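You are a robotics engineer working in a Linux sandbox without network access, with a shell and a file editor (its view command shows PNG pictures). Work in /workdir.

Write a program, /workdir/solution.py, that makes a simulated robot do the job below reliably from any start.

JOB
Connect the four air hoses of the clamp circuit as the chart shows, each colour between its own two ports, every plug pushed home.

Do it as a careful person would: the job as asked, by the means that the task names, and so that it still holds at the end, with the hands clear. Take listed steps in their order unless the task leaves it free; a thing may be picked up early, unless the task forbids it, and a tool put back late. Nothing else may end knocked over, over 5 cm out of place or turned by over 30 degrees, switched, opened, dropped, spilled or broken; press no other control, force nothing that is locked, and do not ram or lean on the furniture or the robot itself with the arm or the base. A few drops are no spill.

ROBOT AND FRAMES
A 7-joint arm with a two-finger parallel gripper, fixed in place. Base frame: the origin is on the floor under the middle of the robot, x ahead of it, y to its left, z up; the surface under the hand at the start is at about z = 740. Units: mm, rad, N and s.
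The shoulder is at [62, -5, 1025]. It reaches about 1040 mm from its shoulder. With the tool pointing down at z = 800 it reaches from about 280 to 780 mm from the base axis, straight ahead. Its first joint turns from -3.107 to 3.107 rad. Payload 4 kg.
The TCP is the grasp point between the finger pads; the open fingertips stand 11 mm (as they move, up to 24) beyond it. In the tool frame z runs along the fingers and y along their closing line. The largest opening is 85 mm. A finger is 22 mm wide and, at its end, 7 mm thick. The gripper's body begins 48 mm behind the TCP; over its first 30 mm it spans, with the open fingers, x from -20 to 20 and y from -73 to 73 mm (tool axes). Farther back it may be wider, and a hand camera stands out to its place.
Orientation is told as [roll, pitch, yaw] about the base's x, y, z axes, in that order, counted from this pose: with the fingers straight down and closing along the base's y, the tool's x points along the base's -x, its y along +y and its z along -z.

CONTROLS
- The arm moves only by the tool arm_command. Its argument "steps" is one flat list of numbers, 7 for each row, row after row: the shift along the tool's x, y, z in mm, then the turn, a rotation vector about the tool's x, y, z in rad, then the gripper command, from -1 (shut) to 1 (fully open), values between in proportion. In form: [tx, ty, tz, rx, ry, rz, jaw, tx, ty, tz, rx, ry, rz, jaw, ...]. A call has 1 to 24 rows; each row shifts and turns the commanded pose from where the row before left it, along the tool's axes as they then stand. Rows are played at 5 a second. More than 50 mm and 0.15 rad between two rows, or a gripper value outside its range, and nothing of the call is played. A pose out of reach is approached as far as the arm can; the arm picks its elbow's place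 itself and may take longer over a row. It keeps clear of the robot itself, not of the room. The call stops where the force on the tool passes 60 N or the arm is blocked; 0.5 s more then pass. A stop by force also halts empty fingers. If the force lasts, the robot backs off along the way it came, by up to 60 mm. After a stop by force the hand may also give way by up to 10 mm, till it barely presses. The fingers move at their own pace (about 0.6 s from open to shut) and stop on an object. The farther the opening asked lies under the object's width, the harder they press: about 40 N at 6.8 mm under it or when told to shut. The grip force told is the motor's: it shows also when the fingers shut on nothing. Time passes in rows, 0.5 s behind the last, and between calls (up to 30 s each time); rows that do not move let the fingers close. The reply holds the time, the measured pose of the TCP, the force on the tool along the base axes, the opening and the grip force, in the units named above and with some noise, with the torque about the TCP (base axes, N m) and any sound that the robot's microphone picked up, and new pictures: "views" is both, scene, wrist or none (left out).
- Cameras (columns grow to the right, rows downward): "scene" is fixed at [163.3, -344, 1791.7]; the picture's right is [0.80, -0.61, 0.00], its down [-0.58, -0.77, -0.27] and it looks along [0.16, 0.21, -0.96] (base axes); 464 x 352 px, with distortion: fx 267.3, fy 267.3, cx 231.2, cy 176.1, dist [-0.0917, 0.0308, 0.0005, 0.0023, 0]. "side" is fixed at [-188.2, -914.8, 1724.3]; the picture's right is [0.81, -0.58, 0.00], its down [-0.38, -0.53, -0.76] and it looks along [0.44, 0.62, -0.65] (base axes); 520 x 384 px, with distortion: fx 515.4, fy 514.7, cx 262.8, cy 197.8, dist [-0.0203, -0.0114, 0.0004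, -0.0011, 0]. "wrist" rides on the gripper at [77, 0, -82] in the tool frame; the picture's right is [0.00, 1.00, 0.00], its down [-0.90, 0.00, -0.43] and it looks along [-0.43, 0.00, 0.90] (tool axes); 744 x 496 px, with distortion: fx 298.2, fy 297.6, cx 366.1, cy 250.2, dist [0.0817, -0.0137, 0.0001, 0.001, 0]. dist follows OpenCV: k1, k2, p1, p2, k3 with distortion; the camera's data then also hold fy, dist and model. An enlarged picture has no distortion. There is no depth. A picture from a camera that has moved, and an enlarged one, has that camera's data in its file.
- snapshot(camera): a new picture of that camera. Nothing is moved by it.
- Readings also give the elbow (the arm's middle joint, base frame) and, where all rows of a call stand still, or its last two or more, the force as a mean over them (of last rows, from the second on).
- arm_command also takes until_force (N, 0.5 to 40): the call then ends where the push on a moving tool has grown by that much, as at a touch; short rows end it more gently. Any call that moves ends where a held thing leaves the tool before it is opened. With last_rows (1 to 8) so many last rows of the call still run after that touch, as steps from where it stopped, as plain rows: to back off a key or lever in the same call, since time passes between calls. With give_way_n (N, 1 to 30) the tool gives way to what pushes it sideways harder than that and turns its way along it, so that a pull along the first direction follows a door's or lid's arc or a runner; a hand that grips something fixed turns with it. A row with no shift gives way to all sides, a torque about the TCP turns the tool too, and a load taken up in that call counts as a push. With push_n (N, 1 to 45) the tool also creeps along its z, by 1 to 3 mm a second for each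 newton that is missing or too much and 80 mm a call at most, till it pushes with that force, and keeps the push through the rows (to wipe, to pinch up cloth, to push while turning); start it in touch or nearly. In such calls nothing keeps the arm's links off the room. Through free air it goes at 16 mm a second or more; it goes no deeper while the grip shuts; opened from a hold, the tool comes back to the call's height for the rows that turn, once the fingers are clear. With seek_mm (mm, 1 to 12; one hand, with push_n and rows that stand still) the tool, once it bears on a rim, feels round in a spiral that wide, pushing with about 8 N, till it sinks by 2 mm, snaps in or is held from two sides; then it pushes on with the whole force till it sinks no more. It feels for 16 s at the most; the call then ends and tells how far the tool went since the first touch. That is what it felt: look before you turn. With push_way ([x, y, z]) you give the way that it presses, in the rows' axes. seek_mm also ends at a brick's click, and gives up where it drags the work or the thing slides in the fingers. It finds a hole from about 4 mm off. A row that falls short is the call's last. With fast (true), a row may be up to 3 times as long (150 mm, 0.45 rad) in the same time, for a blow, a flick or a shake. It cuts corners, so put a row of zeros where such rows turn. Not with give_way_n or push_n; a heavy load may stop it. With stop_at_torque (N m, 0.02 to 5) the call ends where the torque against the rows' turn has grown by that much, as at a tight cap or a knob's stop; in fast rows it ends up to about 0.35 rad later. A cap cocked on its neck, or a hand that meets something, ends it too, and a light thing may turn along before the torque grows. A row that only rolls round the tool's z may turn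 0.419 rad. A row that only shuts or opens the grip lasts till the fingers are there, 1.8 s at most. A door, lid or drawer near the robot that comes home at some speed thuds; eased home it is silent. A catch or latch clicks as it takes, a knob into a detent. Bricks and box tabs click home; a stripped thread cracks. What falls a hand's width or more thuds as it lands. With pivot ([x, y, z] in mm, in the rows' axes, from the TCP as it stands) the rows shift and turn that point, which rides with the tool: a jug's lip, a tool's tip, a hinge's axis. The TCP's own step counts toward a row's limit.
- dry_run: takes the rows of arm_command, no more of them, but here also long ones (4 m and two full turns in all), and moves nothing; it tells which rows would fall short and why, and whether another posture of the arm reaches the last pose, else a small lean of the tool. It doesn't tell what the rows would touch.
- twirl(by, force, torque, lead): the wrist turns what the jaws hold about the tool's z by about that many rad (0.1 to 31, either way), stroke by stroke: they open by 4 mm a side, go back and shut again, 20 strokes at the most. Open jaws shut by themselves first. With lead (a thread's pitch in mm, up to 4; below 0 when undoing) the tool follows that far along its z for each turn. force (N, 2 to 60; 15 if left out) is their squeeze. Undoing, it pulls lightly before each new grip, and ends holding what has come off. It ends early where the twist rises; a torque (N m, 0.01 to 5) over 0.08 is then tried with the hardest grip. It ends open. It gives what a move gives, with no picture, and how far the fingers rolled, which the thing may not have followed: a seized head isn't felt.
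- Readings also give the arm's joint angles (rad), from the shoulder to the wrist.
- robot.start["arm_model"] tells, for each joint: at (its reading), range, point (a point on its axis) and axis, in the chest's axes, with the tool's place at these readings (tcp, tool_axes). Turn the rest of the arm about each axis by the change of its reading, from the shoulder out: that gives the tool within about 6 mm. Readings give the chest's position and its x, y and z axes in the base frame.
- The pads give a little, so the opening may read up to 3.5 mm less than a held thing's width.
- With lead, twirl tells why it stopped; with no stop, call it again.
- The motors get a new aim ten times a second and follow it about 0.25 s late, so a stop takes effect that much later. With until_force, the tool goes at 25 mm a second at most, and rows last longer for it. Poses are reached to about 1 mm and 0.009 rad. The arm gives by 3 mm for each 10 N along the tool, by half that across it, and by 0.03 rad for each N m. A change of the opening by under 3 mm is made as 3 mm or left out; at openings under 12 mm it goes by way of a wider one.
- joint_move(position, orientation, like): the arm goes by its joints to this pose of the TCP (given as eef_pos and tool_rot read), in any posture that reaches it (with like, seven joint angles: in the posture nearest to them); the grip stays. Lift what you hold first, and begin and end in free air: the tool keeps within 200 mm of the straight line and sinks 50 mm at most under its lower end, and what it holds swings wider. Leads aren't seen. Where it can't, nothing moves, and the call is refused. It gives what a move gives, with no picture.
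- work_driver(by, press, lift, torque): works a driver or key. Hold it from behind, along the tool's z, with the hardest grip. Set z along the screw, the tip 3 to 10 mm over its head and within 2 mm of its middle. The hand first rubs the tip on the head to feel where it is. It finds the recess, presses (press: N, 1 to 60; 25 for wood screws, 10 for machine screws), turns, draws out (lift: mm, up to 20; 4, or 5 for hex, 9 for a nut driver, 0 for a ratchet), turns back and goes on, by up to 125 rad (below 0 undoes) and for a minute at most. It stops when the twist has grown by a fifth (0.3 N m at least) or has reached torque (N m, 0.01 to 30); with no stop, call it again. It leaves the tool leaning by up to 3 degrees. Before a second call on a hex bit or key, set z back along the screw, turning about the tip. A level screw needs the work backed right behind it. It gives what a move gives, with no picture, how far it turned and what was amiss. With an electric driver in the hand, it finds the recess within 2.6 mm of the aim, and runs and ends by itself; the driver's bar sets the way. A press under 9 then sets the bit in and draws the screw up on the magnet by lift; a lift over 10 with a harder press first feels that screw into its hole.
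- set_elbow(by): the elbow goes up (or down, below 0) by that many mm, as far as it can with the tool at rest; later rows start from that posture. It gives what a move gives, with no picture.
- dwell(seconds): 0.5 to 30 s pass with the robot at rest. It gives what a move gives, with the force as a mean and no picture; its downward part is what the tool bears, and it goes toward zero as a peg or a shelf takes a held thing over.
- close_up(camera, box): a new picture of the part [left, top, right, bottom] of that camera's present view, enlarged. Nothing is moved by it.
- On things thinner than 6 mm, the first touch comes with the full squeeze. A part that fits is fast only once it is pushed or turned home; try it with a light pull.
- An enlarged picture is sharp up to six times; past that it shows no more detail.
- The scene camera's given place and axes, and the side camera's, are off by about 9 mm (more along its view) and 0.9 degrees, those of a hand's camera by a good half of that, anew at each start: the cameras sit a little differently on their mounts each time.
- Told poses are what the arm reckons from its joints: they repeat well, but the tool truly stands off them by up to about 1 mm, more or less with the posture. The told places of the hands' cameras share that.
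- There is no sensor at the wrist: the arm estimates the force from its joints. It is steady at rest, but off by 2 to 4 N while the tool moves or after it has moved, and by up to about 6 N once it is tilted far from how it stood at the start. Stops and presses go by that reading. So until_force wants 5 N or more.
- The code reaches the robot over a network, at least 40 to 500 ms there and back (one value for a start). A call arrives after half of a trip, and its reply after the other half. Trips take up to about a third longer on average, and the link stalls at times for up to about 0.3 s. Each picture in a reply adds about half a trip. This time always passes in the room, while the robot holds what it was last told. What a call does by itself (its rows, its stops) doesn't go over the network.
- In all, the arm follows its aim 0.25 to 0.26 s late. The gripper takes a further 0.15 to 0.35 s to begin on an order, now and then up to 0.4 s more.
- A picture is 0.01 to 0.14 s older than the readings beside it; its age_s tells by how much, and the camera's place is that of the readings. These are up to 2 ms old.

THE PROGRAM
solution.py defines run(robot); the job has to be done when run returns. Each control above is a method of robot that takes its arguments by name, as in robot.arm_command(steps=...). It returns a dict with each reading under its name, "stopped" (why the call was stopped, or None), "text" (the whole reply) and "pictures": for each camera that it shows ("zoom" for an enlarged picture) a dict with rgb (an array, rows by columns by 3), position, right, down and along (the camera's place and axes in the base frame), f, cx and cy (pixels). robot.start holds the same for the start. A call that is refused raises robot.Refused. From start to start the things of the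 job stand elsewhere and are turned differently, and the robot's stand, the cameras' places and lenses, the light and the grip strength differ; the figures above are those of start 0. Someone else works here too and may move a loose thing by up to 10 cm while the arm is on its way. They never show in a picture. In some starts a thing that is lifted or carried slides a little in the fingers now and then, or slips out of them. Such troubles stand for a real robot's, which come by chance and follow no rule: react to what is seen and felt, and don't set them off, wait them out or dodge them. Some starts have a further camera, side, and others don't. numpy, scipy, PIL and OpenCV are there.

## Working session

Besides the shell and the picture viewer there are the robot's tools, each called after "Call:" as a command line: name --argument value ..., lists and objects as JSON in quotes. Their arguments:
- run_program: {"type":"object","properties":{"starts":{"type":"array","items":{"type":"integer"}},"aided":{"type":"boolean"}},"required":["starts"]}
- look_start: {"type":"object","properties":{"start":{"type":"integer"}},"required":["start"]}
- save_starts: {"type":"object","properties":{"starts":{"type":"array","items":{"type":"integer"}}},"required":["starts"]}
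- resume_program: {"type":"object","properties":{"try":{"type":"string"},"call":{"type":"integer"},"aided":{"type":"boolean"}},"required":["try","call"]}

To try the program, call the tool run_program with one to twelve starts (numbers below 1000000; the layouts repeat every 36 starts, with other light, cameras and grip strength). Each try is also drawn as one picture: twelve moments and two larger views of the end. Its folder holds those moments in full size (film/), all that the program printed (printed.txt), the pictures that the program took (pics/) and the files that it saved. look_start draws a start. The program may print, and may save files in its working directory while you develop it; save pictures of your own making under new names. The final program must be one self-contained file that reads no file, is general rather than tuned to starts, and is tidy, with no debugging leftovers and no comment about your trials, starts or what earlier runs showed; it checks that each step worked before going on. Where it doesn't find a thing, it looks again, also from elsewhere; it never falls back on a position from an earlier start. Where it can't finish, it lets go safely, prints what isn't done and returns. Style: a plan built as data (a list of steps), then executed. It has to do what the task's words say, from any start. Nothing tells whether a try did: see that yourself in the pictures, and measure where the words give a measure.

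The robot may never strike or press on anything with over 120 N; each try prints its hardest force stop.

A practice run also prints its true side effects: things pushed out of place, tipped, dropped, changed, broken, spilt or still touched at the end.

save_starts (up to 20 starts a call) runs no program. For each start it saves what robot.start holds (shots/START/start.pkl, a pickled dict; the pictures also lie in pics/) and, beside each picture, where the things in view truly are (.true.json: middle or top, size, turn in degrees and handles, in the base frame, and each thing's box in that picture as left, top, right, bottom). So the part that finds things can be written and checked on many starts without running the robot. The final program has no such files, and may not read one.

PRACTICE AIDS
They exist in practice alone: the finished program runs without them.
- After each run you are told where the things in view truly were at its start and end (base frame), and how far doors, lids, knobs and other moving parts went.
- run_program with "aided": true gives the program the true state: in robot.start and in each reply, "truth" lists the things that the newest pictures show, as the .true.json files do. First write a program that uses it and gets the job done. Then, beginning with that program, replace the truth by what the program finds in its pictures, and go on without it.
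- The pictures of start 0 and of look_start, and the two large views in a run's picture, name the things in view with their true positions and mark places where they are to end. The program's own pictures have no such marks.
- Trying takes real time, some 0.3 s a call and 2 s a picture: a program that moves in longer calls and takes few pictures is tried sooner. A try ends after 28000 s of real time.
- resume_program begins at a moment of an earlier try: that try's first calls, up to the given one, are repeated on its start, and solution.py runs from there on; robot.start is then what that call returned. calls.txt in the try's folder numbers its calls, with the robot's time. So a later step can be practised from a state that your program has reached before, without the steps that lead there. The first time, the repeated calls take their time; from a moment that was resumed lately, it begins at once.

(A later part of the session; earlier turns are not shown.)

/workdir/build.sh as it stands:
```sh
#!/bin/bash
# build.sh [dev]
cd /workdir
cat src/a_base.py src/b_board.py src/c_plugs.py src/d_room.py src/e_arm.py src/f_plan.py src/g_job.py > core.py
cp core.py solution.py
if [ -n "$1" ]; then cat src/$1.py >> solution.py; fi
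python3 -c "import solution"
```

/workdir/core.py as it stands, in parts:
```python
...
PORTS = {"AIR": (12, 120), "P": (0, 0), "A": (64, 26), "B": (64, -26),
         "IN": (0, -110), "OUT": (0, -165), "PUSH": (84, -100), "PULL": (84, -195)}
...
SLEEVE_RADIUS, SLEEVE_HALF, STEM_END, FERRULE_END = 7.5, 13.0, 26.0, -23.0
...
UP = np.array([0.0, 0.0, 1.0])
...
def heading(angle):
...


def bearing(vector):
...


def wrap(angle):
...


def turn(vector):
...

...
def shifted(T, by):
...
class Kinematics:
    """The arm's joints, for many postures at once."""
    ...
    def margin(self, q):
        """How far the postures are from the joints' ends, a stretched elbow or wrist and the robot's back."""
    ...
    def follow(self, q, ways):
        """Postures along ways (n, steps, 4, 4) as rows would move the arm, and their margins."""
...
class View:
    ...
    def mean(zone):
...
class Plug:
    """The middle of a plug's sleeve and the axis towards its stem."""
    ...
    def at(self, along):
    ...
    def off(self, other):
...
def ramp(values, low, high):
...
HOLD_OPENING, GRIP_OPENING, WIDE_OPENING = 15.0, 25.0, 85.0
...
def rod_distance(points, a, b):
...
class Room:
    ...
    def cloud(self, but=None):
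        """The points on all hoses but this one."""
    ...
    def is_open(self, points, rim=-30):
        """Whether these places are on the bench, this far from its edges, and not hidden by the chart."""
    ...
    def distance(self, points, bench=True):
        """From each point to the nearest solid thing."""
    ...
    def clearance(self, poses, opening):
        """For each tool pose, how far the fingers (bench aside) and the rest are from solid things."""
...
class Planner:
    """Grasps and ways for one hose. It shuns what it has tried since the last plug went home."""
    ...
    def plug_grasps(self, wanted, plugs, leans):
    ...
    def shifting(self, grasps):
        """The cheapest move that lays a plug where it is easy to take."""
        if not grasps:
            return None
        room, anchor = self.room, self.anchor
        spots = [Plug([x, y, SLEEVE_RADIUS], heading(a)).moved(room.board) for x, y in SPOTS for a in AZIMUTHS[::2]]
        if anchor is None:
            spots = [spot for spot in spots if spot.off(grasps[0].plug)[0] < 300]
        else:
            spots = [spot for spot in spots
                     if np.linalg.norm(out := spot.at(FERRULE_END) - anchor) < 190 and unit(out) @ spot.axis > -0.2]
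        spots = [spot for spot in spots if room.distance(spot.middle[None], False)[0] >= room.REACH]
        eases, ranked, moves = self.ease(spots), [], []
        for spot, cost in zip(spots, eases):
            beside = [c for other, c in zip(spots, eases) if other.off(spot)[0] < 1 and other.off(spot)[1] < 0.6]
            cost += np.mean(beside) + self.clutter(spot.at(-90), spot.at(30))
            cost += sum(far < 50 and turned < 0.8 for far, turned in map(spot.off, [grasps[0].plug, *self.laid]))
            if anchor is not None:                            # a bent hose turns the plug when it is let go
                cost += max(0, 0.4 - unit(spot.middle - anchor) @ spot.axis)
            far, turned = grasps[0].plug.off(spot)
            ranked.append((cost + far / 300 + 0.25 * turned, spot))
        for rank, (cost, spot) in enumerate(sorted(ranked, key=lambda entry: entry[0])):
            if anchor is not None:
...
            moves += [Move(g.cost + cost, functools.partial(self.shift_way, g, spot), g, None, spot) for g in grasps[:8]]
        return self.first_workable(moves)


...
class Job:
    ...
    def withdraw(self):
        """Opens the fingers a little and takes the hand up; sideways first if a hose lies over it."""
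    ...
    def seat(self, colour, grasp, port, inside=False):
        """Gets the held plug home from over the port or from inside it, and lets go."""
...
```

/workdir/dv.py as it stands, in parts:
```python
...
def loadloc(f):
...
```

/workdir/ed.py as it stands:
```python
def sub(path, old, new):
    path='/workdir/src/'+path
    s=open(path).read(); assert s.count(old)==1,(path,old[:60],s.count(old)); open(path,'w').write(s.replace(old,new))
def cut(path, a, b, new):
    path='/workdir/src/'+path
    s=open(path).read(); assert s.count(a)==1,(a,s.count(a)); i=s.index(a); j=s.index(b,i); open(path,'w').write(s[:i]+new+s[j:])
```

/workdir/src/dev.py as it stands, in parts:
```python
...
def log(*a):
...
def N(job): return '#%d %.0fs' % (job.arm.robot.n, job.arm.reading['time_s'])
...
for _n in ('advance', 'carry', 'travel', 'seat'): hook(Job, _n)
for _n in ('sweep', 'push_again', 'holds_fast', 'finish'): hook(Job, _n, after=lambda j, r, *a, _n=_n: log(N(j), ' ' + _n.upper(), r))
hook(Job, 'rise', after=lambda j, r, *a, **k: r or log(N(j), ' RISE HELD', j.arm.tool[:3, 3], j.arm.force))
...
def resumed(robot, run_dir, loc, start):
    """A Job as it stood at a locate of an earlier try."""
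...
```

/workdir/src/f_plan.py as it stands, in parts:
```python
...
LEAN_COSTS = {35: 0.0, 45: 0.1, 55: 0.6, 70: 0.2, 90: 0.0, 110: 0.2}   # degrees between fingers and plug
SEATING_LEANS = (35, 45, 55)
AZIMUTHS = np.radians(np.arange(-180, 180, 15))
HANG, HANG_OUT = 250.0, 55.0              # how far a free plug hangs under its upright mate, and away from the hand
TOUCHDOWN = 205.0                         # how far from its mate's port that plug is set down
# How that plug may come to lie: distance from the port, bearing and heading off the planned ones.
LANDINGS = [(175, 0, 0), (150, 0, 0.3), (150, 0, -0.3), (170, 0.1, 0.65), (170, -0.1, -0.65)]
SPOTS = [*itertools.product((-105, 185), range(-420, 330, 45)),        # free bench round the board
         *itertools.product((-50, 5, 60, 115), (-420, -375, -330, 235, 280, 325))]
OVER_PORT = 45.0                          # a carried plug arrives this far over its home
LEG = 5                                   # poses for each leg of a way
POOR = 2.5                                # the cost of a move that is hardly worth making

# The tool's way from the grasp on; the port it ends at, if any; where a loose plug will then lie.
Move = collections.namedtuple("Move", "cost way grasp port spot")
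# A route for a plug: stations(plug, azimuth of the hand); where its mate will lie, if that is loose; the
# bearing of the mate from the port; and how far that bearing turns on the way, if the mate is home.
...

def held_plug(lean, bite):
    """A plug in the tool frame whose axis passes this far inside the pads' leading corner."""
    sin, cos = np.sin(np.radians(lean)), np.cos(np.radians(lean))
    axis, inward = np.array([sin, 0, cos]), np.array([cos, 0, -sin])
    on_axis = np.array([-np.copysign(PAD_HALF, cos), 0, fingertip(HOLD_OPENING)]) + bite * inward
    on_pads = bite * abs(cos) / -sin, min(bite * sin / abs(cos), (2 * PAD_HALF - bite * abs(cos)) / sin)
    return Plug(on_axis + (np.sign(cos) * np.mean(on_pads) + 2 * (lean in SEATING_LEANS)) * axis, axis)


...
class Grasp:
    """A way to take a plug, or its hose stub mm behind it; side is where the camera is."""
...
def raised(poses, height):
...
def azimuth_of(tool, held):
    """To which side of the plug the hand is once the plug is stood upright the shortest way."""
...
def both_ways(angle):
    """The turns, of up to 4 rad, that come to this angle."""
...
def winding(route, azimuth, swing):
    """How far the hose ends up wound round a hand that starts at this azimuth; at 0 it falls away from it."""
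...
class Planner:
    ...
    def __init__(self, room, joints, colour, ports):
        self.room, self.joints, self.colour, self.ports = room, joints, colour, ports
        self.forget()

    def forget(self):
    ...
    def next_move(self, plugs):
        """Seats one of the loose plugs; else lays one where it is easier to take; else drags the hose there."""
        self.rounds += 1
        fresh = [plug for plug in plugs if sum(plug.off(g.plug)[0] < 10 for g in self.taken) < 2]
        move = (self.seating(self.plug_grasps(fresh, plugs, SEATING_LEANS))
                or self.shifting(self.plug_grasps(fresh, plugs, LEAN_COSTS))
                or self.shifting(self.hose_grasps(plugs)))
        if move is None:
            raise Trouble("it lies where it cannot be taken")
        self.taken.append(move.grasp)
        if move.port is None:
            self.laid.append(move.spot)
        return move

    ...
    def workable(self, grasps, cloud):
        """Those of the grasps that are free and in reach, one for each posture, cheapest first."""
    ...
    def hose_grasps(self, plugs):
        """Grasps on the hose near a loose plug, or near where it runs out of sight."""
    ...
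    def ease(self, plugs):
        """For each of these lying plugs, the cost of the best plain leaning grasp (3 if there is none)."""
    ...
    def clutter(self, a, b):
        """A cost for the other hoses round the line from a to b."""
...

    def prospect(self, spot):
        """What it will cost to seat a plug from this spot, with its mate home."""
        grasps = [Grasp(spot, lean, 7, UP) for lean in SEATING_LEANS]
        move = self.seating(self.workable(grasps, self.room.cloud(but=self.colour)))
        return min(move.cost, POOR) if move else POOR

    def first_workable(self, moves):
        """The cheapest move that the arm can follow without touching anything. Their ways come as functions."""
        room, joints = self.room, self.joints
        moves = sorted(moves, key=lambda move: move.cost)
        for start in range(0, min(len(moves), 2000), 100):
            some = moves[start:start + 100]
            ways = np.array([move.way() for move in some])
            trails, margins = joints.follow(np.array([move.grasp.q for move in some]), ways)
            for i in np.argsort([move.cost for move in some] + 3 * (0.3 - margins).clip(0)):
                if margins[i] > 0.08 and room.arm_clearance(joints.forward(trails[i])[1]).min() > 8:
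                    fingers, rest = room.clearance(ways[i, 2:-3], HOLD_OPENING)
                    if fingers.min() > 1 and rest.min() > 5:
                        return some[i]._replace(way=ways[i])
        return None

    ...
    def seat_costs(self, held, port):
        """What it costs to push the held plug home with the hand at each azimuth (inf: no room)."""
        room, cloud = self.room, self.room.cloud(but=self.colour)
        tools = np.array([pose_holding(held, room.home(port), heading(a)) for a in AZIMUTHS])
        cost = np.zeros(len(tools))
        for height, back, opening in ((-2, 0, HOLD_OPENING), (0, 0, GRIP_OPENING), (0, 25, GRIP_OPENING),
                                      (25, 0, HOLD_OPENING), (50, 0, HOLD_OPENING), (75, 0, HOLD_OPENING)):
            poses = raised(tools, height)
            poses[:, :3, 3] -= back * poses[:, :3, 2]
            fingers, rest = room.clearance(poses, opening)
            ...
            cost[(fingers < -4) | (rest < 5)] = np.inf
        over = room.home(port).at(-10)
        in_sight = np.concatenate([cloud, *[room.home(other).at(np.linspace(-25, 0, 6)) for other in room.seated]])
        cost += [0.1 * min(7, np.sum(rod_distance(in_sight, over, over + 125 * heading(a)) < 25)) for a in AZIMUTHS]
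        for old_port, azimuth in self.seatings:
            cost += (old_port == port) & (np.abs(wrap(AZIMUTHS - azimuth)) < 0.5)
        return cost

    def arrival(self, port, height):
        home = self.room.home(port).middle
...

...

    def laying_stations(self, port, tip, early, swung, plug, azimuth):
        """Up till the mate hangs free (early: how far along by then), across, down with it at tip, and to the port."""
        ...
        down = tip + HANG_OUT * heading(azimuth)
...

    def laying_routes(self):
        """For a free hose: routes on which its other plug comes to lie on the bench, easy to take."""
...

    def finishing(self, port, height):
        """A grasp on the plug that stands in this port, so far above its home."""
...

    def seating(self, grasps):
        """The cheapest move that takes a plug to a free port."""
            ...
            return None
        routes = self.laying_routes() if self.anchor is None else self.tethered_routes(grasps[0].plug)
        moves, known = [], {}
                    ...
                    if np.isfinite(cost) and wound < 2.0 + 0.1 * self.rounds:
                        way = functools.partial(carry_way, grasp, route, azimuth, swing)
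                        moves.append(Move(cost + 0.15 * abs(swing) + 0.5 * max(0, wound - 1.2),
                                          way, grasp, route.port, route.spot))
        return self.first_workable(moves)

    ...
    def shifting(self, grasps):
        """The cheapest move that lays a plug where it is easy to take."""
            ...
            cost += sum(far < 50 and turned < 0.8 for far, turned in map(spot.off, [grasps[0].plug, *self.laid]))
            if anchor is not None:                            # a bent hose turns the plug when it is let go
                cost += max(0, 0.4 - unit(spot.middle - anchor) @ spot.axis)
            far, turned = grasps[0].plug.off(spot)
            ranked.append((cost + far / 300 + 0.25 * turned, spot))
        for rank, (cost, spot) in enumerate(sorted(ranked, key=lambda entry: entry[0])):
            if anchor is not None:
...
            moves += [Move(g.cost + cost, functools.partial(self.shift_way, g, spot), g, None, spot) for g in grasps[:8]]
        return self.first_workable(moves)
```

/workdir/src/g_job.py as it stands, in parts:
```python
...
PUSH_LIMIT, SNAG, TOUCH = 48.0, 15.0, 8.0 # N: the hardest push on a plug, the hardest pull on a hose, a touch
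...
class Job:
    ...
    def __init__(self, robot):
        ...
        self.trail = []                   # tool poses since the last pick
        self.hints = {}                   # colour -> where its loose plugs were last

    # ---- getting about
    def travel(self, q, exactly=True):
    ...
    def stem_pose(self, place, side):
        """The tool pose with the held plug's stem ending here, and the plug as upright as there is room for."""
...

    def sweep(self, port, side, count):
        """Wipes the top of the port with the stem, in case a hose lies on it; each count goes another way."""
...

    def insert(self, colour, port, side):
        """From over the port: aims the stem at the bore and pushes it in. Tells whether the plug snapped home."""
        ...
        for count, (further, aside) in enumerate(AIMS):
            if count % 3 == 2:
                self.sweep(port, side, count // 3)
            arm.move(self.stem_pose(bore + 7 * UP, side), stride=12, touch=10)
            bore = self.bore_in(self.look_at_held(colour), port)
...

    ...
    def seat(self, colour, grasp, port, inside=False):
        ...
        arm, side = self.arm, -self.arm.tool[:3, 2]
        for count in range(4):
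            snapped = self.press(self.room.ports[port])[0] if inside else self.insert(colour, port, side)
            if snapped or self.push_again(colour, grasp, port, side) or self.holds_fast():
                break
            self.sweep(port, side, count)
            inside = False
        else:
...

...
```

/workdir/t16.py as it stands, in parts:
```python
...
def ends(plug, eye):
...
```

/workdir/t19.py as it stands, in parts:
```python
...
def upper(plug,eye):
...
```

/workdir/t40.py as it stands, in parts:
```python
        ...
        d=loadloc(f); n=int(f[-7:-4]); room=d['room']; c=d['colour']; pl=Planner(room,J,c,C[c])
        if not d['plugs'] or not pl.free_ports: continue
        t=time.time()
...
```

```bash
cd /workdir && cp -r src src_v5 && cat > e6.py <<'EOF'
from ed import *
f='f_plan.py'
cut(f,'''# How that plug may come to lie''','''SPOTS = ''','''# How that plug may come to lie: its distance from the port, and how far it turns the way its hose is wound.
LANDINGS = [(168, 0.6), (160, 0.4), (160, 0.8)]
''')
sub(f,'''POOR = 2.5                                # the cost of a move that is hardly worth making
''','''NO_PROSPECT = 2.5                         # the cost of a spot from which a plug cannot be seated
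''')
cut(f,'''# A route for a plug:''','''

def held_plug''','''# A route for a plug: stations(plug, azimuth of the hand); the bearing of the plug's mate from the port; how far
# that bearing turns on the way, if the mate is home; else where it will lie, and the sign of the winding for that.
Route = collections.namedtuple("Route", "cost port stations outward sweep spot sense")
''')
sub(f,'''        self.rounds += 1
        fresh =''','''        self.rounds += 1
        self.known_costs = {}
        fresh =''')
sub(f,'''        self.room, self.joints, self.colour, self.ports = room, joints, colour, ports
''','''        self.room, self.joints, self.colour, self.ports = room, joints, colour, ports
        self.known_costs = {}             # of seat_costs, in this round
''')
cut(f,'''    def prospect(self, spot):''','''    def first_workable''','''    def prospect(self, spots):
        """A cost for seating a plug, with its mate home, that may lie on any of these spots."""
        costs = []
        for spot in spots:
            grasps = [Grasp(spot, lean, 7, UP) for lean in SEATING_LEANS]
            move = self.seating(self.workable(grasps, self.room.cloud(but=self.colour)))
            costs.append(0.3 * min(move.cost, 5) if move else NO_PROSPECT)
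        return np.mean(costs)

''')
cut(f,'''        over = room.home(port).at(-10)''','''        for old_port, azimuth''','''        over = room.home(port).at(-10)
        cost += [0.1 * min(7, np.sum(rod_distance(cloud, over, over + 125 * heading(a)) < 25)) for a in AZIMUTHS]
        for other in room.seated:                             # a plug between the camera and the port
            cost += [2.5 * ramp(rod_distance(room.home(other).at(-10), over, over + 125 * heading(a)), 16, 8)
                     for a in AZIMUTHS]
''')
cut(f,'''    def arrival(self, port, height):''','''    def laying_stations''','''    def arrival(self, port, height, upright=1):
        home = self.room.home(port).middle
        return [(home + height * UP, upright, 1), (home + OVER_PORT * UP, 1, 1), (home, 1, 1)]

    def tethered_stations(self, port, halfway, late, plug, _):
        """For a plug whose mate is home: up, across and down. If late, it is stood upright only over the port."""
        bench = self.room.bench
        return [(np.r_[plug.middle[:2], max(bench + 130, plug.middle[2] + 55)], 0.4 if late else 0.3, 0),
                (np.r_[halfway[:2], bench + 190], 0.5 if late else 0.8, 0.5),
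                *self.arrival(port, 110, 0.7 if late else 1)]

    def tethered_routes(self, plug):
        """For a plug whose mate is home: routes that pass the mate on either side."""
        port, = self.free_ports
        first, last = self.anchor - plug.middle, self.anchor - self.room.ports[port]
        routes = []
        for sweep, late in itertools.product(both_ways(bearing(last) - bearing(first)), (False, True)):
            radius = max(70, np.cos(sweep / 2) * np.linalg.norm([first[:2], last[:2]], axis=1).mean())
            halfway = self.anchor - radius * heading(bearing(first) + sweep / 2)
            stations = functools.partial(self.tethered_stations, port, halfway, late)
            cost = 0.3 * max(0, abs(sweep) - np.pi) + 0.2 * late
            routes.append(Route(cost, port, stations, bearing(last), sweep, None, 0))
        return routes

''')
cut(f,'''    def laying_routes(self):''','''    def finishing(self''','''    def laying_routes(self, port):
        """For a free hose: routes to this port on which the other plug comes to lie on the bench, easy to take."""
        room, foot = self.room, np.r_[self.room.ports[port][:2], self.room.bench]
        ways = [(a, sense) for a in np.radians(np.arange(0, 360, 10)) for sense in (1, -1)
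                if room.is_open(foot + TOUCHDOWN * heading(a), 32)
                and room.distance(foot + np.outer((165, TOUCHDOWN), heading(a)), False).min() > 30]
        mates = [[Plug(foot + far * heading(a) + SLEEVE_RADIUS * UP, heading(a + sense * turned))
                  for far, turned in LANDINGS] for a, sense in ways]
        room.seated[port] = self.colour
        costs = self.ease(sum(mates, [])).reshape(-1, len(LANDINGS)).mean(axis=1)
        costs += [self.clutter(foot + 60 * heading(a), foot + TOUCHDOWN * heading(a)) for a, _ in ways]
        routes = []
        for i in np.argsort(costs):
            angle, sense = ways[i]
            if all(route.sense != sense or abs(wrap(route.outward - angle)) > 0.45 for route in routes):
                cost, tip = costs[i] + self.prospect(mates[i][1:]), foot + TOUCHDOWN * heading(angle)
                for extra, early, swung in ((0, 0, 0), (0.1, 0, 0.6), (0.3, 0.5, 0.6)):
                    stations = functools.partial(self.laying_stations, port, tip, early, swung)
                    routes.append(Route(cost + extra, port, stations, angle, None, mates[i][0], sense))
        del room.seated[port]
        return routes

''')
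cut(f,'''        routes = self.laying_routes() if''','''                        way = functools.partial(carry_way''','''        if self.anchor is None:
            routes = [route for port in self.ports for route in self.laying_routes(port)]
        else:
            routes = self.tethered_routes(grasps[0].plug)
        moves = []
        for grasp, route in itertools.product(grasps[:14], routes):
            key = (route.port, *grasp.held.middle, *self.room.seated)
            if key not in self.known_costs:
                self.known_costs[key] = self.seat_costs(grasp.held, route.port)
            start = azimuth_of(grasp.tool, grasp.held)
            for azimuth, cost in zip(AZIMUTHS, self.known_costs[key] + grasp.cost + route.cost):
                for swing in both_ways(azimuth - start):
                    wound = winding(route, start, swing)
                    wound = wound * route.sense or abs(wound)
                    if np.isfinite(cost) and 0.1 * abs(route.sense) <= wound < 2.0 + 0.1 * self.rounds:
''')
sub(f,'''                cost += 0.5 * (self.prospect(spot) if rank < 14 else POOR)
''','''                turned = [Plug(spot.middle, turn(angle * UP) @ spot.axis) for angle in (0.35, -0.35)]
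                cost += self.prospect(turned) if rank < 16 else NO_PROSPECT
''')
EOF
python3 e6.py && ./build.sh && (python3 t41.py 028_start10 028_start11 028_start16 026_start3 > a.txt 2>&1 &  python3 t41.py 028_start15 028_start17 026_start4 026_start7 026_start5 > b.txt 2>&1; wait); cat a.txt b.txt > after.txt; grep -e ' -$' after.txt | grep -v "grasps 0" | tr -s ' '; grep -c az before.txt after.txt
```

```text
10 212 b [-110. 237. 8.] h168 grasps 9 best 0.3 -
10 653 r [-104. -149. 8.] h-77 grasps 1 best 1.0 -
11 330 g [ 113. -303. 8.] h-51 grasps 3 best 1.6 -
15 314 g [ 207. -312. 8.] h-75 grasps 10 best 0.5 -
17 372 r [ -93. -247. 8.] h-159 grasps 2 best 1.9 -
4 400 g [ 30. -327. 8.] h-139 grasps 3 best 1.4 -
4 447 g [ -41. -326. 8.] h-154 grasps 6 best 0.9 -
before.txt:35
after.txt:44
```

```bash
cd /workdir && sed -e "s/\[:12\]:/:/; s/if not d\['plugs'\] or not pl.free_ports: continue/if not d['plugs'] or pl.anchor is not None: continue\n        pl.rounds=1\n        if not pl.plug_grasps(d['plugs'],d['plugs'],SEATING_LEANS): continue\n        pl.rounds=0/" t40.py > t43.py && (python3 t43.py 028_start10 028_start11 028_start16 026_start3 > a.txt 2>&1 &  python3 t43.py 028_start15 028_start17 026_start4 026_start7 > b.txt 2>&1; wait); cat a.txt b.txt | sed 's/stub 0 //; s/start//' | tr -s ' '
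```

```text
10 26 y [ -84. -330.] h102 lean 45 OUT az 90 [ -84. -310.] h-154 c 1.0 5.6s
10 142 b [ 116. -330.] h28 lean 45 AIR az 165 [ 70. 278.] h104 c 1.8 7.5s
10 282 g [ 41. 273.] h-87 lean 45 PULL az -165 [ 168. -340.] h-94 c 4.7 7.4s
10 392 r [-130. 281.] h-118 lean 55 IN az 120 [ 168. -110.] h34 c 7.6 4.7s
11 24 y [-141. -267.] h98 lean 45 OUT az 90 [ -84. -311.] h-154 c 1.6 5.1s
11 133 b [ 115. -374.] h-3 lean 35 AIR az 135 [ 69. 278.] h104 c 3.7 8.1s
11 221 g [ 74. 234.] h-102 lean 35 PULL az 150 [ 168. -340.] h-94 c 1.9 7.5s
11 239 g [ 71. 224.] h-103 lean 35 PULL az 150 [ 168. -340.] h-94 c 1.9 7.8s
11 397 r [ 11. 235.] h-85 lean 35 IN az -180 [ -84. -256.] h-154 c 4.5 5.0s
16 26 y [-134. -287.] h75 lean 35 OUT az 75 [-108. -294.] h-164 c 0.8 5.5s
16 135 b [ 82. -330.] h59 lean 35 AIR az -105 [ 12. 288.] h124 c 1.6 6.7s
16 222 g [100. 281.] h-108 lean 45 PULL az -180 [ 168. -340.] h-94 c 1.8 7.4s
16 308 r [-147. 145.] h-89 lean 35 IN az 105 [ -84. -256.] h-154 c 7.7 5.8s
16 324 r [-147. 140.] h-85 lean 35 IN az 105 [ -84. -256.] h-154 c 8.5 5.7s
3 25 y [ -68. -289.] h55 lean 35 OUT az 60 [-108. -294.] h-164 c 0.7 6.0s
3 137 b [ 185. -376.] h6 lean 35 AIR az 120 [140. 228.] h75 c 4.7 7.9s
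3 226 g [108. 252.] h-90 lean 35 PULL az 135 [ 168. -340.] h-94 c 1.2 7.3s
3 312 r [-130. 228.] h-110 lean 35 IN az 75 [ -84. -256.] h-154 c 4.7 5.2s
15 26 y [-139. -278.] h65 lean 35 OUT az 75 [ -15. -332.] h-61 c 1.0 6.8s
15 142 b [ 68. -338.] h39 lean 45 AIR az 180 [ 27. 287.] h119 c 2.5 8.3s
15 228 g [ 93. 243.] h-87 lean 55 PULL az 150 [ 180. -333.] h-89 c 7.4 7.4s
15 384 r [-55. 241.] h-83 lean 35 IN az 165 [ 167. -125.] h29 c 6.2 4.3s
17 26 y [ -61. -402.] h116 lean 55 OUT az 30 [-108. -294.] h-96 c 5.6 4.6s
17 159 b [ 111. -328.] h30 lean 35 AIR az -120 [ 12. 288.] h124 c 1.5 6.8s
17 246 g [108. 253.] h-67 lean 35 PULL az -165 [ 168. -341.] h-94 c 1.8 7.3s
17 330 r [-45. 243.] h-65 lean 35 IN az 120 [ -84. -256.] h-154 c 5.0 4.7s
4 27 y [ -96. -338.] h73 lean 45 OUT az 105 [ -15. -332.] h-129 c 1.5 5.6s
4 220 b [ 5. -330.] h26 lean 45 AIR az 180 [ 27. 287.] h119 c 1.6 7.5s
4 334 g [115. 234.] h-30 lean 35 SHIFT [185. 255.] h-30 c 0.8 17.6s
4 359 g [184. 257.] h-22 lean 35 SHIFT [115. 280.] h-30 c 0.6 17.3s
4 490 r [-133. 217.] h-88 lean 35 A az 180 [183. -93.] h-79 c 8.5 5.1s
7 28 y [ -21. -307.] h80 lean 45 OUT az 75 [-107. -294.] h-164 c 1.1 5.7s
7 110 b [ 117. -334.] h70 lean 45 AIR az 135 [ 95. 266.] h95 c 3.3 6.8s
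7 219 g [ 63. 273.] h-96 lean 35 PULL az -165 [ 169. -340.] h-94 c 1.3 7.6s
7 389 r [-135. 227.] h-54 lean 35 IN az 75 [ -83. -256.] h-154 c 5.3 5.4s
```

```bash
cd /workdir && cat > e7.py <<'EOF'
from ed import *
f='f_plan.py'
sub(f,'''        self.known_costs = {}             # of seat_costs, in this round
''','''        self.known_costs = {}             # seat costs worked out in this round
        self.routes = []                  # for a free hose, in this round
''')
sub(f,'''        self.known_costs = {}
        fresh =''','''        self.known_costs = {}
        self.routes = [route for port in self.ports if self.anchor is None for route in self.laying_routes(port)]
        fresh =''')
sub(f,'''        if self.anchor is None:
            routes = [route for port in self.ports for route in self.laying_routes(port)]
        else:
            routes = self.tethered_routes(grasps[0].plug)
        moves = []
''','''        routes, moves = self.routes if self.anchor is None else self.tethered_routes(grasps[0].plug), []
''')
sub(f,'''        """A cost for seating a plug, with its mate home, that may lie on any of these spots."""''','''        """A cost for seating a plug that may lie on any of these spots."""''')
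sub(f,'''self.room.cloud(but=self.colour)))
            costs.append''','''self.room.cloud(but=self.colour)), patience=300)
            costs.append''')
sub(f,'''    def first_workable(self, moves):
        """The cheapest move that the arm can follow without touching anything. Their ways come as functions."""''','''    def first_workable(self, moves, patience=2000):
        """The cheapest of so many moves that the arm can follow without touching anything. Ways come as functions."""''')
sub(f,"min(len(moves), 2000), 100)","min(len(moves), patience), 100)")
sub(f,"    def seating(self, grasps):","    def seating(self, grasps, patience=2000):")
sub(f,'''                                          way, grasp, route.port, route.spot))
        return self.first_workable(moves)''','''                                          way, grasp, route.port, route.spot))
        return self.first_workable(moves, patience)''')
sub(f,'''            if anchor is not None:
                turned = [Plug(spot.middle, turn(angle * UP) @ spot.axis) for angle in (0.35, -0.35)]
                cost += self.prospect(turned) if rank < 16 else NO_PROSPECT
''','''            turned = [Plug(spot.middle, turn(a * UP) @ spot.axis) for a in ([0] if anchor is None else [0.35, -0.35])]
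            cost += self.prospect(turned) if rank < 16 else NO_PROSPECT
''')
f='g_job.py'
cut(f,'''    def sweep(self, port, side, count):''','''    def insert(self''','''    def hoses_over(self, place, radius):
        """How many hose points a plug would meet as it comes down to this place."""
        return np.sum(rod_distance(self.room.cloud(), place + 8 * UP, place + 50 * UP) < radius)

    def sweep(self, port, side):
        """Brings the stem down beside the port and across its top, to push hoses off it. Each time from a new side."""
        arm, top, options = self.arm, self.room.ports[port], []
        on_top = self.stem_pose(top, side)
        for angle, far in itertools.product(AZIMUTHS[::2], (32, 18)):
            way = [shifted(on_top, out * heading(angle) + height * UP)
                   for out, height in ((0, 50), (far, 50), (far, 25), (far, 1.5), (-0.4 * far, 1.5))]
            fingers, rest = self.room.clearance(np.array(way), HOLD_OPENING)
            if fingers.min() > 1 and rest.min() > 4:
                used = sum(np.cos(angle - old) + 1 for old in self.sweeps[port])
                options.append((self.hoses_over(top + far * heading(angle), 18) + 12 * used - far / 4, angle, way))
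        if options:
            _, angle, way = min(options, key=lambda option: option[0])
            self.sweeps[port].append(angle)
            arm.move(*way, stride=8, touch=TOUCH)
            arm.move(raised(arm.tool, 4), raised(on_top, 7), stride=8, touch=TOUCH)

''')
sub(f,'''            if count % 3 == 2:
                self.sweep(port, side, count // 3)
''','''            if count % 3 == 2 or (self.hoses_over(bore, 12) > 1 and not self.sweeps[port]):
                self.sweep(port, side)
''')
sub(f,'''        for count in range(4):
            snapped = self.press''','''        for _ in range(4):
            snapped = self.press''')
sub(f,"            self.sweep(port, side, count)\n","            self.sweep(port, side)\n")
sub(f,'''        self.hints = {}                   # colour -> where its loose plugs were last
''','''        self.hints = {}                   # colour -> where its loose plugs were last
        self.sweeps = {port: [] for port in PORTS}            # the sides from which it was swept
''')
sub('dev.py',"log(N(j), ' ' + _n.upper(), r))","log(N(j), ' ' + _n.upper(), r, {k: np.degrees(v) for k, v in j.sweeps.items() if v and _n == 'sweep'}))")
EOF
python3 e7.py && ./build.sh && python3 t43.py 026_start4 | sed 's/stub 0 //; s/start//' | tr -s ' '; grep -n "locate red" runs/028_start13/log.txt runs/028_start16/log.txt runs/028_start15/log.txt runs/026_start7/log.txt| cut -c1-60 | head -4; python3 tx.py 028_start13 370 374 | cut -c1-80; python3 tx.py 028_start15 240 246 | cut -c1-80;  python3 tx.py 026_start7 232 238 | cut -c1-80
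```

```text
4 27 y [ -96. -338.] h73 lean 45 OUT az 105 [ -15. -332.] h-129 c 1.5 5.7s
4 220 b [ 5. -330.] h26 lean 45 AIR az 180 [ 27. 287.] h119 c 1.6 7.5s
4 334 g [115. 234.] h-30 lean 35 SHIFT [185. 255.] h-30 c 3.3 23.5s
4 359 g [184. 257.] h-22 lean 35 SHIFT [115. 280.] h-30 c 3.1 24.4s
4 490 r [-133. 217.] h-88 lean 35 A az 180 [183. -93.] h-79 c 8.5 4.9s
runs/028_start13/log.txt:68:#358 851s locate red ['[ 18.3 22
runs/028_start13/log.txt:118:#582 1165s locate red ['[-119.6
runs/028_start16/log.txt:56:#308 751s locate red ['[-146.8  
runs/028_start16/log.txt:62:#324 791s locate red ['[-147.4  
370 arm_c [333.7, -95.5, 942.4] [-0.003, -0.607, -1.826] F [-1.1, -2.7, 2.2] M [
371 arm_c [391.9, -44.3, 898.3] [0.002, -0.614, -1.829] F [0.1, -0.3, 2.9] M [0.
372 arm_c [392.2, -44.4, 869.4] [0.002, -0.614, -1.838] F [-0.4, 0.4, 3.1] M [0.
373 close_up
374 arm_c [392.2, -42.3, 845.0] [-0.004, -0.647, -1.826] F [1.3, 0.7, 2.9] M [0.
240 arm_c [283.5, -709.7, 999.8] [0.002, -0.953, -1.307] F [-0.3, 4.4, 0.7] M [-
241 arm_c [292.5, -634.6, 938.6] [-0.004, -0.962, -1.313] F [-0.6, 2.8, 0.5] M [
242 arm_c [297.6, -558.5, 895.9] [0.014, -0.963, -1.317] F [-0.2, 2.0, 0.1] M [-
243 arm_c [298.4, -558.8, 864.5] [-0.002, -0.96, -1.306] F [-1.4, 4.1, 1.2] M [-
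244 close_up
245 arm_c [297.8, -556.4, 840.3] [0.005, -0.979, -1.311] F [-1.6, 3.1, 0.6] M [-
246 close_up
232 arm_c [562.5, -396.4, 1004.1] [0.0, -0.623, 0.265] F [3.0, -1.3, 2.8] M [0.1
233 arm_c [510.0, -324.5, 943.9] [-0.004, -0.609, 0.263] F [2.5, 1.5, 1.3] M [-0
234 arm_c [457.2, -251.6, 899.2] [0.007, -0.613, 0.257] F [1.8, 0.2, 1.7] M [-0.
235 arm_c [457.4, -252.2, 868.7] [-0.001, -0.618, 0.251] F [2.0, 0.4, 1.1] M [-0
236 close_up
237 arm_c [456.7, -252.7, 844.2] [-0.004, -0.605, 0.253] F [1.5, -0.6, 2.4] M [0
238 close_up
```

```bash
cd /workdir && ls runs/026_start4/loc*.pkl | tr '\n' ' ' | sed 's/runs.026_start4.//g'; cat > t44.py <<'EOF'
from dv import *
import time,sys,collections
np.set_printoptions(precision=1)
C={'yellow':('OUT','PUSH'),'blue':('AIR','P'),'green':('B','PULL'),'red':('A','IN')}
for a in sys.argv[1:]:
    run,n=a.split(':'); n=int(n)
    s=int(run.split('start')[1]); st=pickle.load(open(f'shots/{s%36}/start.pkl','rb')); J=Kinematics(st)
    d=loadloc(f'runs/{run}/loc{n:03d}.pkl'); room=d['room']; c=d['colour']; pl=Planner(room,J,c,C[c]); pl.rounds=1
    pl.routes=[r for p in pl.ports for r in pl.laying_routes(p)]; b0=bearing(room.board[:3,0])
    name=lambda port,spot:'%s %.0f/%.0f'%(port,np.degrees(wrap(bearing(spot.middle-room.ports[port])-b0)),np.degrees(wrap(bearing(spot.axis)-b0)))
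    print([name(r.port,r.spot)+' %.1f'%r.cost for r in pl.routes[::3]])
    plugs=d['plugs']; g=pl.plug_grasps(plugs,plugs,SEATING_LEANS)
    pl.first_workable=lambda m,p:m
    moves=pl.seating(g)
    if not moves: print('no grasps'); continue
    moves=sorted(moves,key=lambda m:m.cost); why=collections.defaultdict(collections.Counter)
    ways=np.array([m.way() for m in moves]); trails,margins=J.follow(np.array([m.grasp.q for m in moves]),ways)
    print(len(moves),'first ok',np.nonzero(margins>0.08)[0][:5])
    for m,w,t,mg in zip(moves,ways,trails,margins):
        k=name(m.port,m.spot)
        if mg>0.08: why[k]['ok']+=1; continue
        bad=np.nonzero(J.margin(t)<=0.08)[0]
        if not len(bad): why[k]['jerk']+=1; continue
        q=t[bad[0]]; ends=np.r_[np.minimum(q-J.low,J.high-q),q[3]-.25,q[5]-.2]
        why[k]['j%d@%d'%(ends.argmin()+1,bad[0]//5)]+=1
    for k,v in list(why.items())[:8]: print(k,'ok',v['ok'],v.most_common(5))
EOF
python3 t44.py 026_start4:334
```

```text
loc027.pkl loc072.pkl loc105.pkl loc128.pkl loc151.pkl loc198.pkl loc220.pkl loc264.pkl loc309.pkl loc334.pkl loc359.pkl loc400.pkl loc423.pkl loc447.pkl loc490.pkl loc536.pkl ['B 45/79 4.6', 'B -45/-79 3.5', 'B 155/-171 5.5', 'B 45/11 4.7', 'B 165/131 5.5', 'B -175/-141 5.5', 'B -165/161 5.5', 'B -45/-11 5.5', 'PULL -35/-1 1.6', 'PULL -115/-81 2.0', 'PULL -85/-51 2.0', 'PULL -55/-89 2.5', 'PULL -85/-119 3.5', 'PULL -115/-149 5.5', 'PULL 175/141 5.5', 'PULL -175/-141 5.5', 'PULL 55/89 4.8', 'PULL 55/21 5.5']
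4428 first ok [2547 2690 2691 2884 3314]
PULL -35/-1 ok 0 [('j8@2', 240), ('j8@1', 11), ('j7@2', 7), ('j6@2', 6), ('j7@3', 3)]
PULL -115/-81 ok 0 [('j8@2', 170), ('j6@2', 40), ('j8@1', 9)]
PULL -85/-51 ok 0 [('j8@2', 192), ('j6@2', 8), ('j8@1', 7)]
PULL -55/-89 ok 0 [('j8@2', 310), ('j6@2', 23), ('j8@1', 18), ('j9@5', 10), ('j7@4', 6)]
PULL -85/-119 ok 0 [('j8@2', 234), ('j6@2', 59), ('j8@1', 19), ('j7@3', 16), ('j9@6', 12)]
PULL 55/89 ok 0 [('j8@2', 289), ('j7@3', 25), ('j6@2', 20), ('j8@1', 18), ('j7@4', 9)]
PULL -175/-141 ok 0 [('j8@2', 178), ('j6@2', 88), ('j8@1', 14), ('j6@3', 2)]
B 45/11 ok 0 [('j8@2', 134), ('j8@1', 12), ('j6@2', 1)]
```

```bash
cd /workdir && cat > e8.py <<'EOF'
from ed import *
f='f_plan.py'
cut(f,'''    def first_workable(self''','''            some = moves''','''    def first_workable(self, moves):
        """The cheapest move that the arm can follow without touching anything. Their ways come as functions."""
        room, joints = self.room, self.joints
        moves = sorted(moves, key=lambda move: move.cost)
        for start in range(0, len(moves), 100):
''')
sub(f,'''    def seating(self, grasps, patience=2000):
        """The cheapest move that takes a plug to a free port."""''','''    def seating(self, grasps, patience=8000):
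        """The cheapest move that takes a plug to a free port, out of no more than so many."""''')
sub(f,"return self.first_workable(moves, patience)","return self.first_workable(moves[::1 + len(moves) // patience])")
sub(f,"patience=300","patience=400")
cut(f,'''    def laying_stations(self''','''    def laying_routes''','''    def laying_stations(self, port, tip, early, upright, swung, plug, azimuth):
        """Up till the mate hangs free, across, down with the mate at tip, and to the port."""
        start, foot = (np.r_[place[:2], self.room.bench] for place in (plug.middle, self.room.ports[port]))
        down = tip + HANG_OUT * heading(azimuth)
        return [(start + 0.3 * early * (down - start) + 200 * UP, upright - 0.4, 0.2 * swung),
                (start + early * (down - start) + (HANG + 150) * UP, upright, swung),
                (down + (HANG + 150) * UP, 1, 0.9), (down + HANG * UP, 1, 1),
                ((down + foot) / 2 + 190 * UP, 1, 1), *self.arrival(port, 75)]

''')
sub(f,'''                for extra, early, swung in ((0, 0, 0), (0.1, 0, 0.6), (0.3, 0.5, 0.6)):
                    stations = functools.partial(self.laying_stations, port, tip, early, swung)
''','''                for extra, *lift in LIFTS:
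                    stations = functools.partial(self.laying_stations, port, tip, *lift)
''')
sub(f,'''SPOTS = [''','''# Ways to lift a free hose: a cost, and how far along, upright and swung the plug is when its mate hangs free.
LIFTS = [(0, 0, 0.8, 0), (0.1, 0, 0.8, 0.6), (0.3, 0.5, 0.8, 0.6), (0.4, 0.5, 0.45, 0.3)]
SPOTS = [''')
EOF
python3 e8.py && ./build.sh && (python3 t43.py 026_start4 028_start10 > a.txt & python3 t43.py 028_start15 028_start17 > b.txt; wait); cat a.txt b.txt | sed 's/stub 0 //; s/start//' | tr -s ' '
```

```text
4 27 y [ -96. -338.] h73 lean 45 OUT az 105 [ -15. -332.] h-129 c 1.5 5.8s
4 220 b [ 5. -330.] h26 lean 45 AIR az 180 [ 27. 287.] h119 c 1.6 7.3s
4 334 g [115. 234.] h-30 lean 35 B az -90 [-88. 45.] h-171 c 7.1 11.5s
4 359 g [184. 257.] h-22 lean 35 B az -90 [-88. 45.] h-171 c 6.8 12.9s
4 490 r [-133. 217.] h-88 lean 35 A az 180 [183. -93.] h-79 c 8.5 5.2s
10 26 y [ -84. -330.] h102 lean 45 OUT az 90 [ -84. -310.] h-154 c 1.0 5.5s
10 142 b [ 116. -330.] h28 lean 35 AIR az 180 [ 70. 278.] h104 c 1.7 7.3s
10 282 g [ 41. 273.] h-87 lean 45 PULL az -165 [ 168. -340.] h-94 c 4.7 7.3s
10 392 r [-130. 281.] h-118 lean 55 IN az 120 [ 168. -110.] h34 c 7.6 4.8s
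15 26 y [-139. -278.] h65 lean 35 OUT az 105 [ -15. -332.] h-129 c 1.1 6.7s
15 142 b [ 68. -338.] h39 lean 35 AIR az -75 [-107. 239.] h169 c 2.1 7.3s
15 228 g [ 93. 243.] h-87 lean 55 PULL az 150 [ 180. -333.] h-89 c 7.4 7.2s
15 384 r [-55. 241.] h-83 lean 35 IN az 165 [ 167. -125.] h29 c 6.2 4.6s
17 26 y [ -61. -402.] h116 lean 55 OUT az 30 [-108. -294.] h-96 c 5.6 4.9s
17 159 b [ 111. -328.] h30 lean 35 AIR az -120 [ 12. 288.] h124 c 1.5 6.8s
17 246 g [108. 253.] h-67 lean 35 PULL az -165 [ 168. -341.] h-94 c 1.8 7.8s
17 330 r [-45. 243.] h-65 lean 35 IN az 120 [ -84. -256.] h-154 c 5.0 4.9s
```

```bash
cd /workdir && cat > e9.py <<'EOF'
from ed import *
f='f_plan.py'
cut(f,'''        move = (self.seating(''','''        if move is None:
            raise''','''        move = self.seating(self.plug_grasps(fresh, plugs, SEATING_LEANS))
        if move is None or (self.anchor is None and move.cost > 4 and len(self.laid) < 2):
            shift = self.shifting(self.plug_grasps(fresh, plugs, LEAN_COSTS))
            if move is None or (shift and self.prospect([shift.spot]) < FORESIGHT * (move.cost - 1.5)):
                move = shift or self.shifting(self.hose_grasps(plugs))
''')
sub(f,'''NO_PROSPECT = 2.5                         # the cost of a spot from which a plug cannot be seated
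''','''FORESIGHT, NO_PROSPECT = 0.3, 2.5         # how much the next move's cost counts; the cost of having no next move
''')
sub(f,"0.3 * min(move.cost, 5) if move","min(FORESIGHT * move.cost, NO_PROSPECT) if move")
sub(f,"if rank < 16 else NO_PROSPECT","if rank * len(turned) < 32 else NO_PROSPECT")
EOF
python3 e9.py && ./build.sh && (python3 t43.py 026_start4 028_start10 026_start3 > a.txt & python3 t43.py 028_start15 028_start17 > b.txt; wait); cat a.txt b.txt | sed 's/stub 0 //; s/start//' | tr -s ' '
```

```text
4 27 y [ -96. -338.] h73 lean 45 OUT az 105 [ -15. -332.] h-129 c 1.5 5.9s
4 220 b [ 5. -330.] h26 lean 45 AIR az 180 [ 27. 287.] h119 c 1.6 7.6s
4 334 g [115. 234.] h-30 lean 35 SHIFT [115. 325.] h-30 c 2.2 34.7s
4 359 g [184. 257.] h-22 lean 35 SHIFT [115. 325.] h-30 c 2.1 36.6s
4 490 r [-133. 217.] h-88 lean 35 A az 180 [183. -93.] h-79 c 9.0 26.0s
10 26 y [ -84. -330.] h102 lean 45 OUT az 90 [ -84. -310.] h-154 c 1.0 5.7s
10 142 b [ 116. -330.] h28 lean 35 AIR az 180 [ 70. 278.] h104 c 1.7 7.0s
10 282 g [ 41. 273.] h-87 lean 45 PULL az -165 [ 168. -340.] h-94 c 4.7 24.7s
10 392 r [-130. 281.] h-118 lean 90 SHIFT [-105. 300.] h150 c 2.8 21.7s
3 25 y [ -68. -289.] h55 lean 35 OUT az 60 [-108. -294.] h-164 c 0.7 5.4s
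3 137 b [ 185. -376.] h6 lean 45 AIR az -120 [ 41. 285.] h115 c 1.5 6.1s
3 226 g [108. 252.] h-90 lean 35 PULL az -180 [ 168. -340.] h-94 c 1.5 6.8s
3 312 r [-130. 228.] h-110 lean 35 IN az 75 [ -84. -256.] h-154 c 4.7 21.1s
15 26 y [-139. -278.] h65 lean 35 OUT az 105 [ -15. -332.] h-129 c 1.1 6.6s
15 142 b [ 68. -338.] h39 lean 35 AIR az -75 [-107. 239.] h169 c 2.1 7.7s
15 228 g [ 93. 243.] h-87 lean 90 SHIFT [-105. 165.] h-90 c 2.8 28.4s
15 384 r [-55. 241.] h-83 lean 35 IN az 165 [ 167. -125.] h29 c 6.2 26.0s
17 26 y [ 14. -365.] h116 lean 90 SHIFT [ 5. -330.] h60 c 1.2 20.7s
17 159 b [ 111. -328.] h30 lean 35 AIR az -120 [ 12. 288.] h124 c 1.5 7.3s
17 246 g [108. 253.] h-67 lean 35 PULL az -165 [ 168. -341.] h-94 c 1.8 7.5s
17 330 r [-45. 243.] h-65 lean 35 IN az 120 [ -84. -256.] h-154 c 5.0 25.1s
```

```bash
cd /workdir && python3 - <<'EOF'
from ed import *
sub('f_plan.py',"if spot.off(grasps[0].plug)[0] < 300]","if spot.off(grasps[0].plug)[0] < 300 and room.is_open(spot.middle, 110)]")
from core import *
for l in (35,45,55):
    for b in (7,10): print(l,b,held_plug(l,b).middle.round(1))
EOF
grep -h -E "^#373 .*held" runs/028_start13/log.txt; grep -h -E "^#244 .*held" runs/028_start15/log.txt; grep -h -E "^#236 .*held" runs/026_start7/log.txt
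cat > src/s1.py <<'EOF'
exec(open('/workdir/src/dev.py').read())
import re, types
CASES = {(392, -44): ('028_start13', 358, 373, 13, 'red', 'IN', 35), (298, -559): ('028_start15', 228, 244, 15, 'green', 'PULL', 55),
         (457, -252): ('026_start7', 219, 236, 7, 'green', 'PULL', 35)}
def run(robot):
    p = np.array(robot.start['eef_pos'])
    d, loc, call, s, colour, port, lean = CASES[min(CASES, key=lambda k: np.linalg.norm(p[:2] - k))]
    job = resumed(robot, 'runs/' + d, loc, s); job.room.hoses[colour] = np.zeros((0, 3))
    line = next(l for l in open(f'/workdir/runs/{d}/log.txt') if l.startswith('#%d ' % call) and 'held' in l)
    job.taken = job.held = Plug(eval(re.search(r'taken (\[.*?\])', line)[1]), held_plug(lean, 7).axis)
    log('over', job.hoses_over(job.room.ports[port], 12))
    try: job.seat(colour, types.SimpleNamespace(held=job.taken), port)
    except Trouble as e: print(e)
    job.withdraw()
    print(''.join(l[:130] + '\n' for l in open('log.txt').read().splitlines() if ' held ' not in l))
EOF
./build.sh s1
```

```text
35 7 [-5.6  0.  19.7]
35 10 [-3.7  0.  17.1]
45 7 [-4.6  0.  20.6]
45 10 [-2.5  0.  18.5]
55 7 [-3.3  0.  21. ]
55 10 [-0.6  0.  19.2]
#373 914s  held d [-0.1  0.   1.3] taken [-5.73, 0.0, 20.14] lean 37.6 err [-0.6 -1.2 -0.5] tilt 0
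#244 688s  held d [-1.1  0.   1.6] taken [-3.11, 0.0, 21.87] lean 57.4 err [ 0.4 -2.1  0.6] tilt 7
#236 722s  held d [ 0.1  0.  -0.5] taken [-5.67, 0.0, 19.83] lean 34.8 err [-1.9 -2.   1.2] tilt 4
```

Call:
resume_program --try "028_start13" --call 372 --aided true

```text
start 13: the program ran to its end; ended at 971 s after 43 calls; force stops 0; side effects: none; picture: runs/029_start13/film.png
truly, at the start (base frame, mm): blue air hose middle [588.0, -306.0, 743.0]; blue hose plug middle [590.0, -199.0, 747.0], turned 71.0 degrees; blue hose plug middle [666.0, -234.0, 747.0], turned 62.0 degrees; red air hose middle [346.0, 362.0, 743.0]; red hose plug middle [325.0, 258.0, 747.0], turned 109.0 degrees; red hose plug middle [407.0, 275.0, 747.0], turned 102.0 degrees; yellow air hose middle [330.0, -399.0, 743.0]; yellow hose plug middle [324.0, -293.0, 747.0], turned 71.0 degrees; yellow hose plug middle [403.0, -321.0, 747.0], turned 58.0 degrees; green air hose middle [626.0, 394.0, 743.0]; green hose plug middle [554.0, 315.0, 747.0], turned 61.0 degrees; green hose plug middle [634.0, 288.0, 747.0], turned 91.0 degrees
truly, at the end (base frame, mm): blue air hose middle [370.0, 108.0, 817.0]; blue hose plug middle [400.0, 170.0, 810.0], turned -31.0 degrees; blue hose plug middle [388.0, 50.0, 810.0], turned 31.0 degrees; red air hose middle [382.0, -135.0, 810.0]; red hose plug middle [388.0, -60.0, 815.0], turned 75.0 degrees; red hose plug middle [270.0, -184.0, 749.0], turned -66.0 degrees; yellow air hose middle [422.0, -55.0, 823.0]; yellow hose plug middle [472.0, -50.0, 810.0], turned -165.0 degrees; yellow hose plug middle [388.0, -115.0, 810.0], turned -104.0 degrees; green air hose middle [463.0, -45.0, 830.0]; green hose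 plug middle [472.0, -145.0, 810.0], turned -164.0 degrees; green hose plug middle [452.0, 24.0, 810.0], turned 105.0 degrees
over 17
#3 922s  SWEEP None {'IN': array([-180.])}
#20 940s  press False depth 12.1 peak 51
#21 940s  seated
#36 957s  press False depth 15.7 peak 48
#36 957s  PUSH_AGAIN False {}
   #37 arm_command {'until_force': 15.0} stopped: stopped in row 3: the force on the tool changed by as much as was aske [] [392.2
#38 959s  HOLDS_FAST True {}
```

Call:
resume_program --try "026_start7" --call 235 --aided true

```text
start 7: the program ran to its end; ended at 841 s after 74 calls; force stops 0; side effects: none; picture: runs/030_start7/film.png
truly, at the start (base frame, mm): blue air hose middle [512.0, -489.0, 743.0]; blue hose plug middle [505.0, -382.0, 747.0], turned 76.0 degrees; blue hose plug middle [585.0, -410.0, 747.0], turned 67.0 degrees; red air hose middle [231.0, 281.0, 743.0]; red hose plug middle [254.0, 176.0, 747.0], turned -171.0 degrees; red hose plug middle [322.0, 225.0, 747.0], turned -169.0 degrees; yellow air hose middle [390.0, -460.0, 743.0]; yellow hose plug middle [367.0, -355.0, 747.0], turned 80.0 degrees; yellow hose plug middle [450.0, -372.0, 747.0], turned 67.0 degrees; green air hose middle [503.0, 312.0, 743.0]; green hose plug middle [450.0, 220.0, 747.0], turned 73.0 degrees; green hose plug middle [533.0, 210.0, 747.0], turned 103.0 degrees
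truly, at the end (base frame, mm): blue air hose middle [361.0, 4.0, 822.0]; blue hose plug middle [400.0, 70.0, 810.0], turned -44.0 degrees; blue hose plug middle [388.0, -50.0, 810.0], turned 61.0 degrees; red air hose middle [231.0, 281.0, 743.0]; red hose plug middle [254.0, 176.0, 747.0], turned -171.0 degrees; red hose plug middle [322.0, 225.0, 747.0], turned -169.0 degrees; yellow air hose middle [429.0, -196.0, 812.0]; yellow hose plug middle [388.0, -215.0, 810.0], turned -134.0 degrees; yellow hose plug middle [472.0, -149.0, 810.0], turned 16.0 degrees; green air hose middle [537.0, -247.0, 785.0]; green hose plug middle [472.0, -245.0, 810.0], turned -166.0 degrees; green hose plug middle [605.0, -363.0, 747.0], turned 29.0 degrees
over 0
#9 734s  press False depth -0.5 peak 18
#17 745s  press False depth -0.1 peak 21
#21 757s  SWEEP None {'PULL': array([-180.])}
#28 767s  press False depth -0.3 peak 21
#36 778s  press False depth -0.7 peak 20
#53 804s  press False depth 4.5 peak 48
#54 804s  seated
#69 827s  press True depth 16.2 peak 37
#69 827s  PUSH_AGAIN True {}
```

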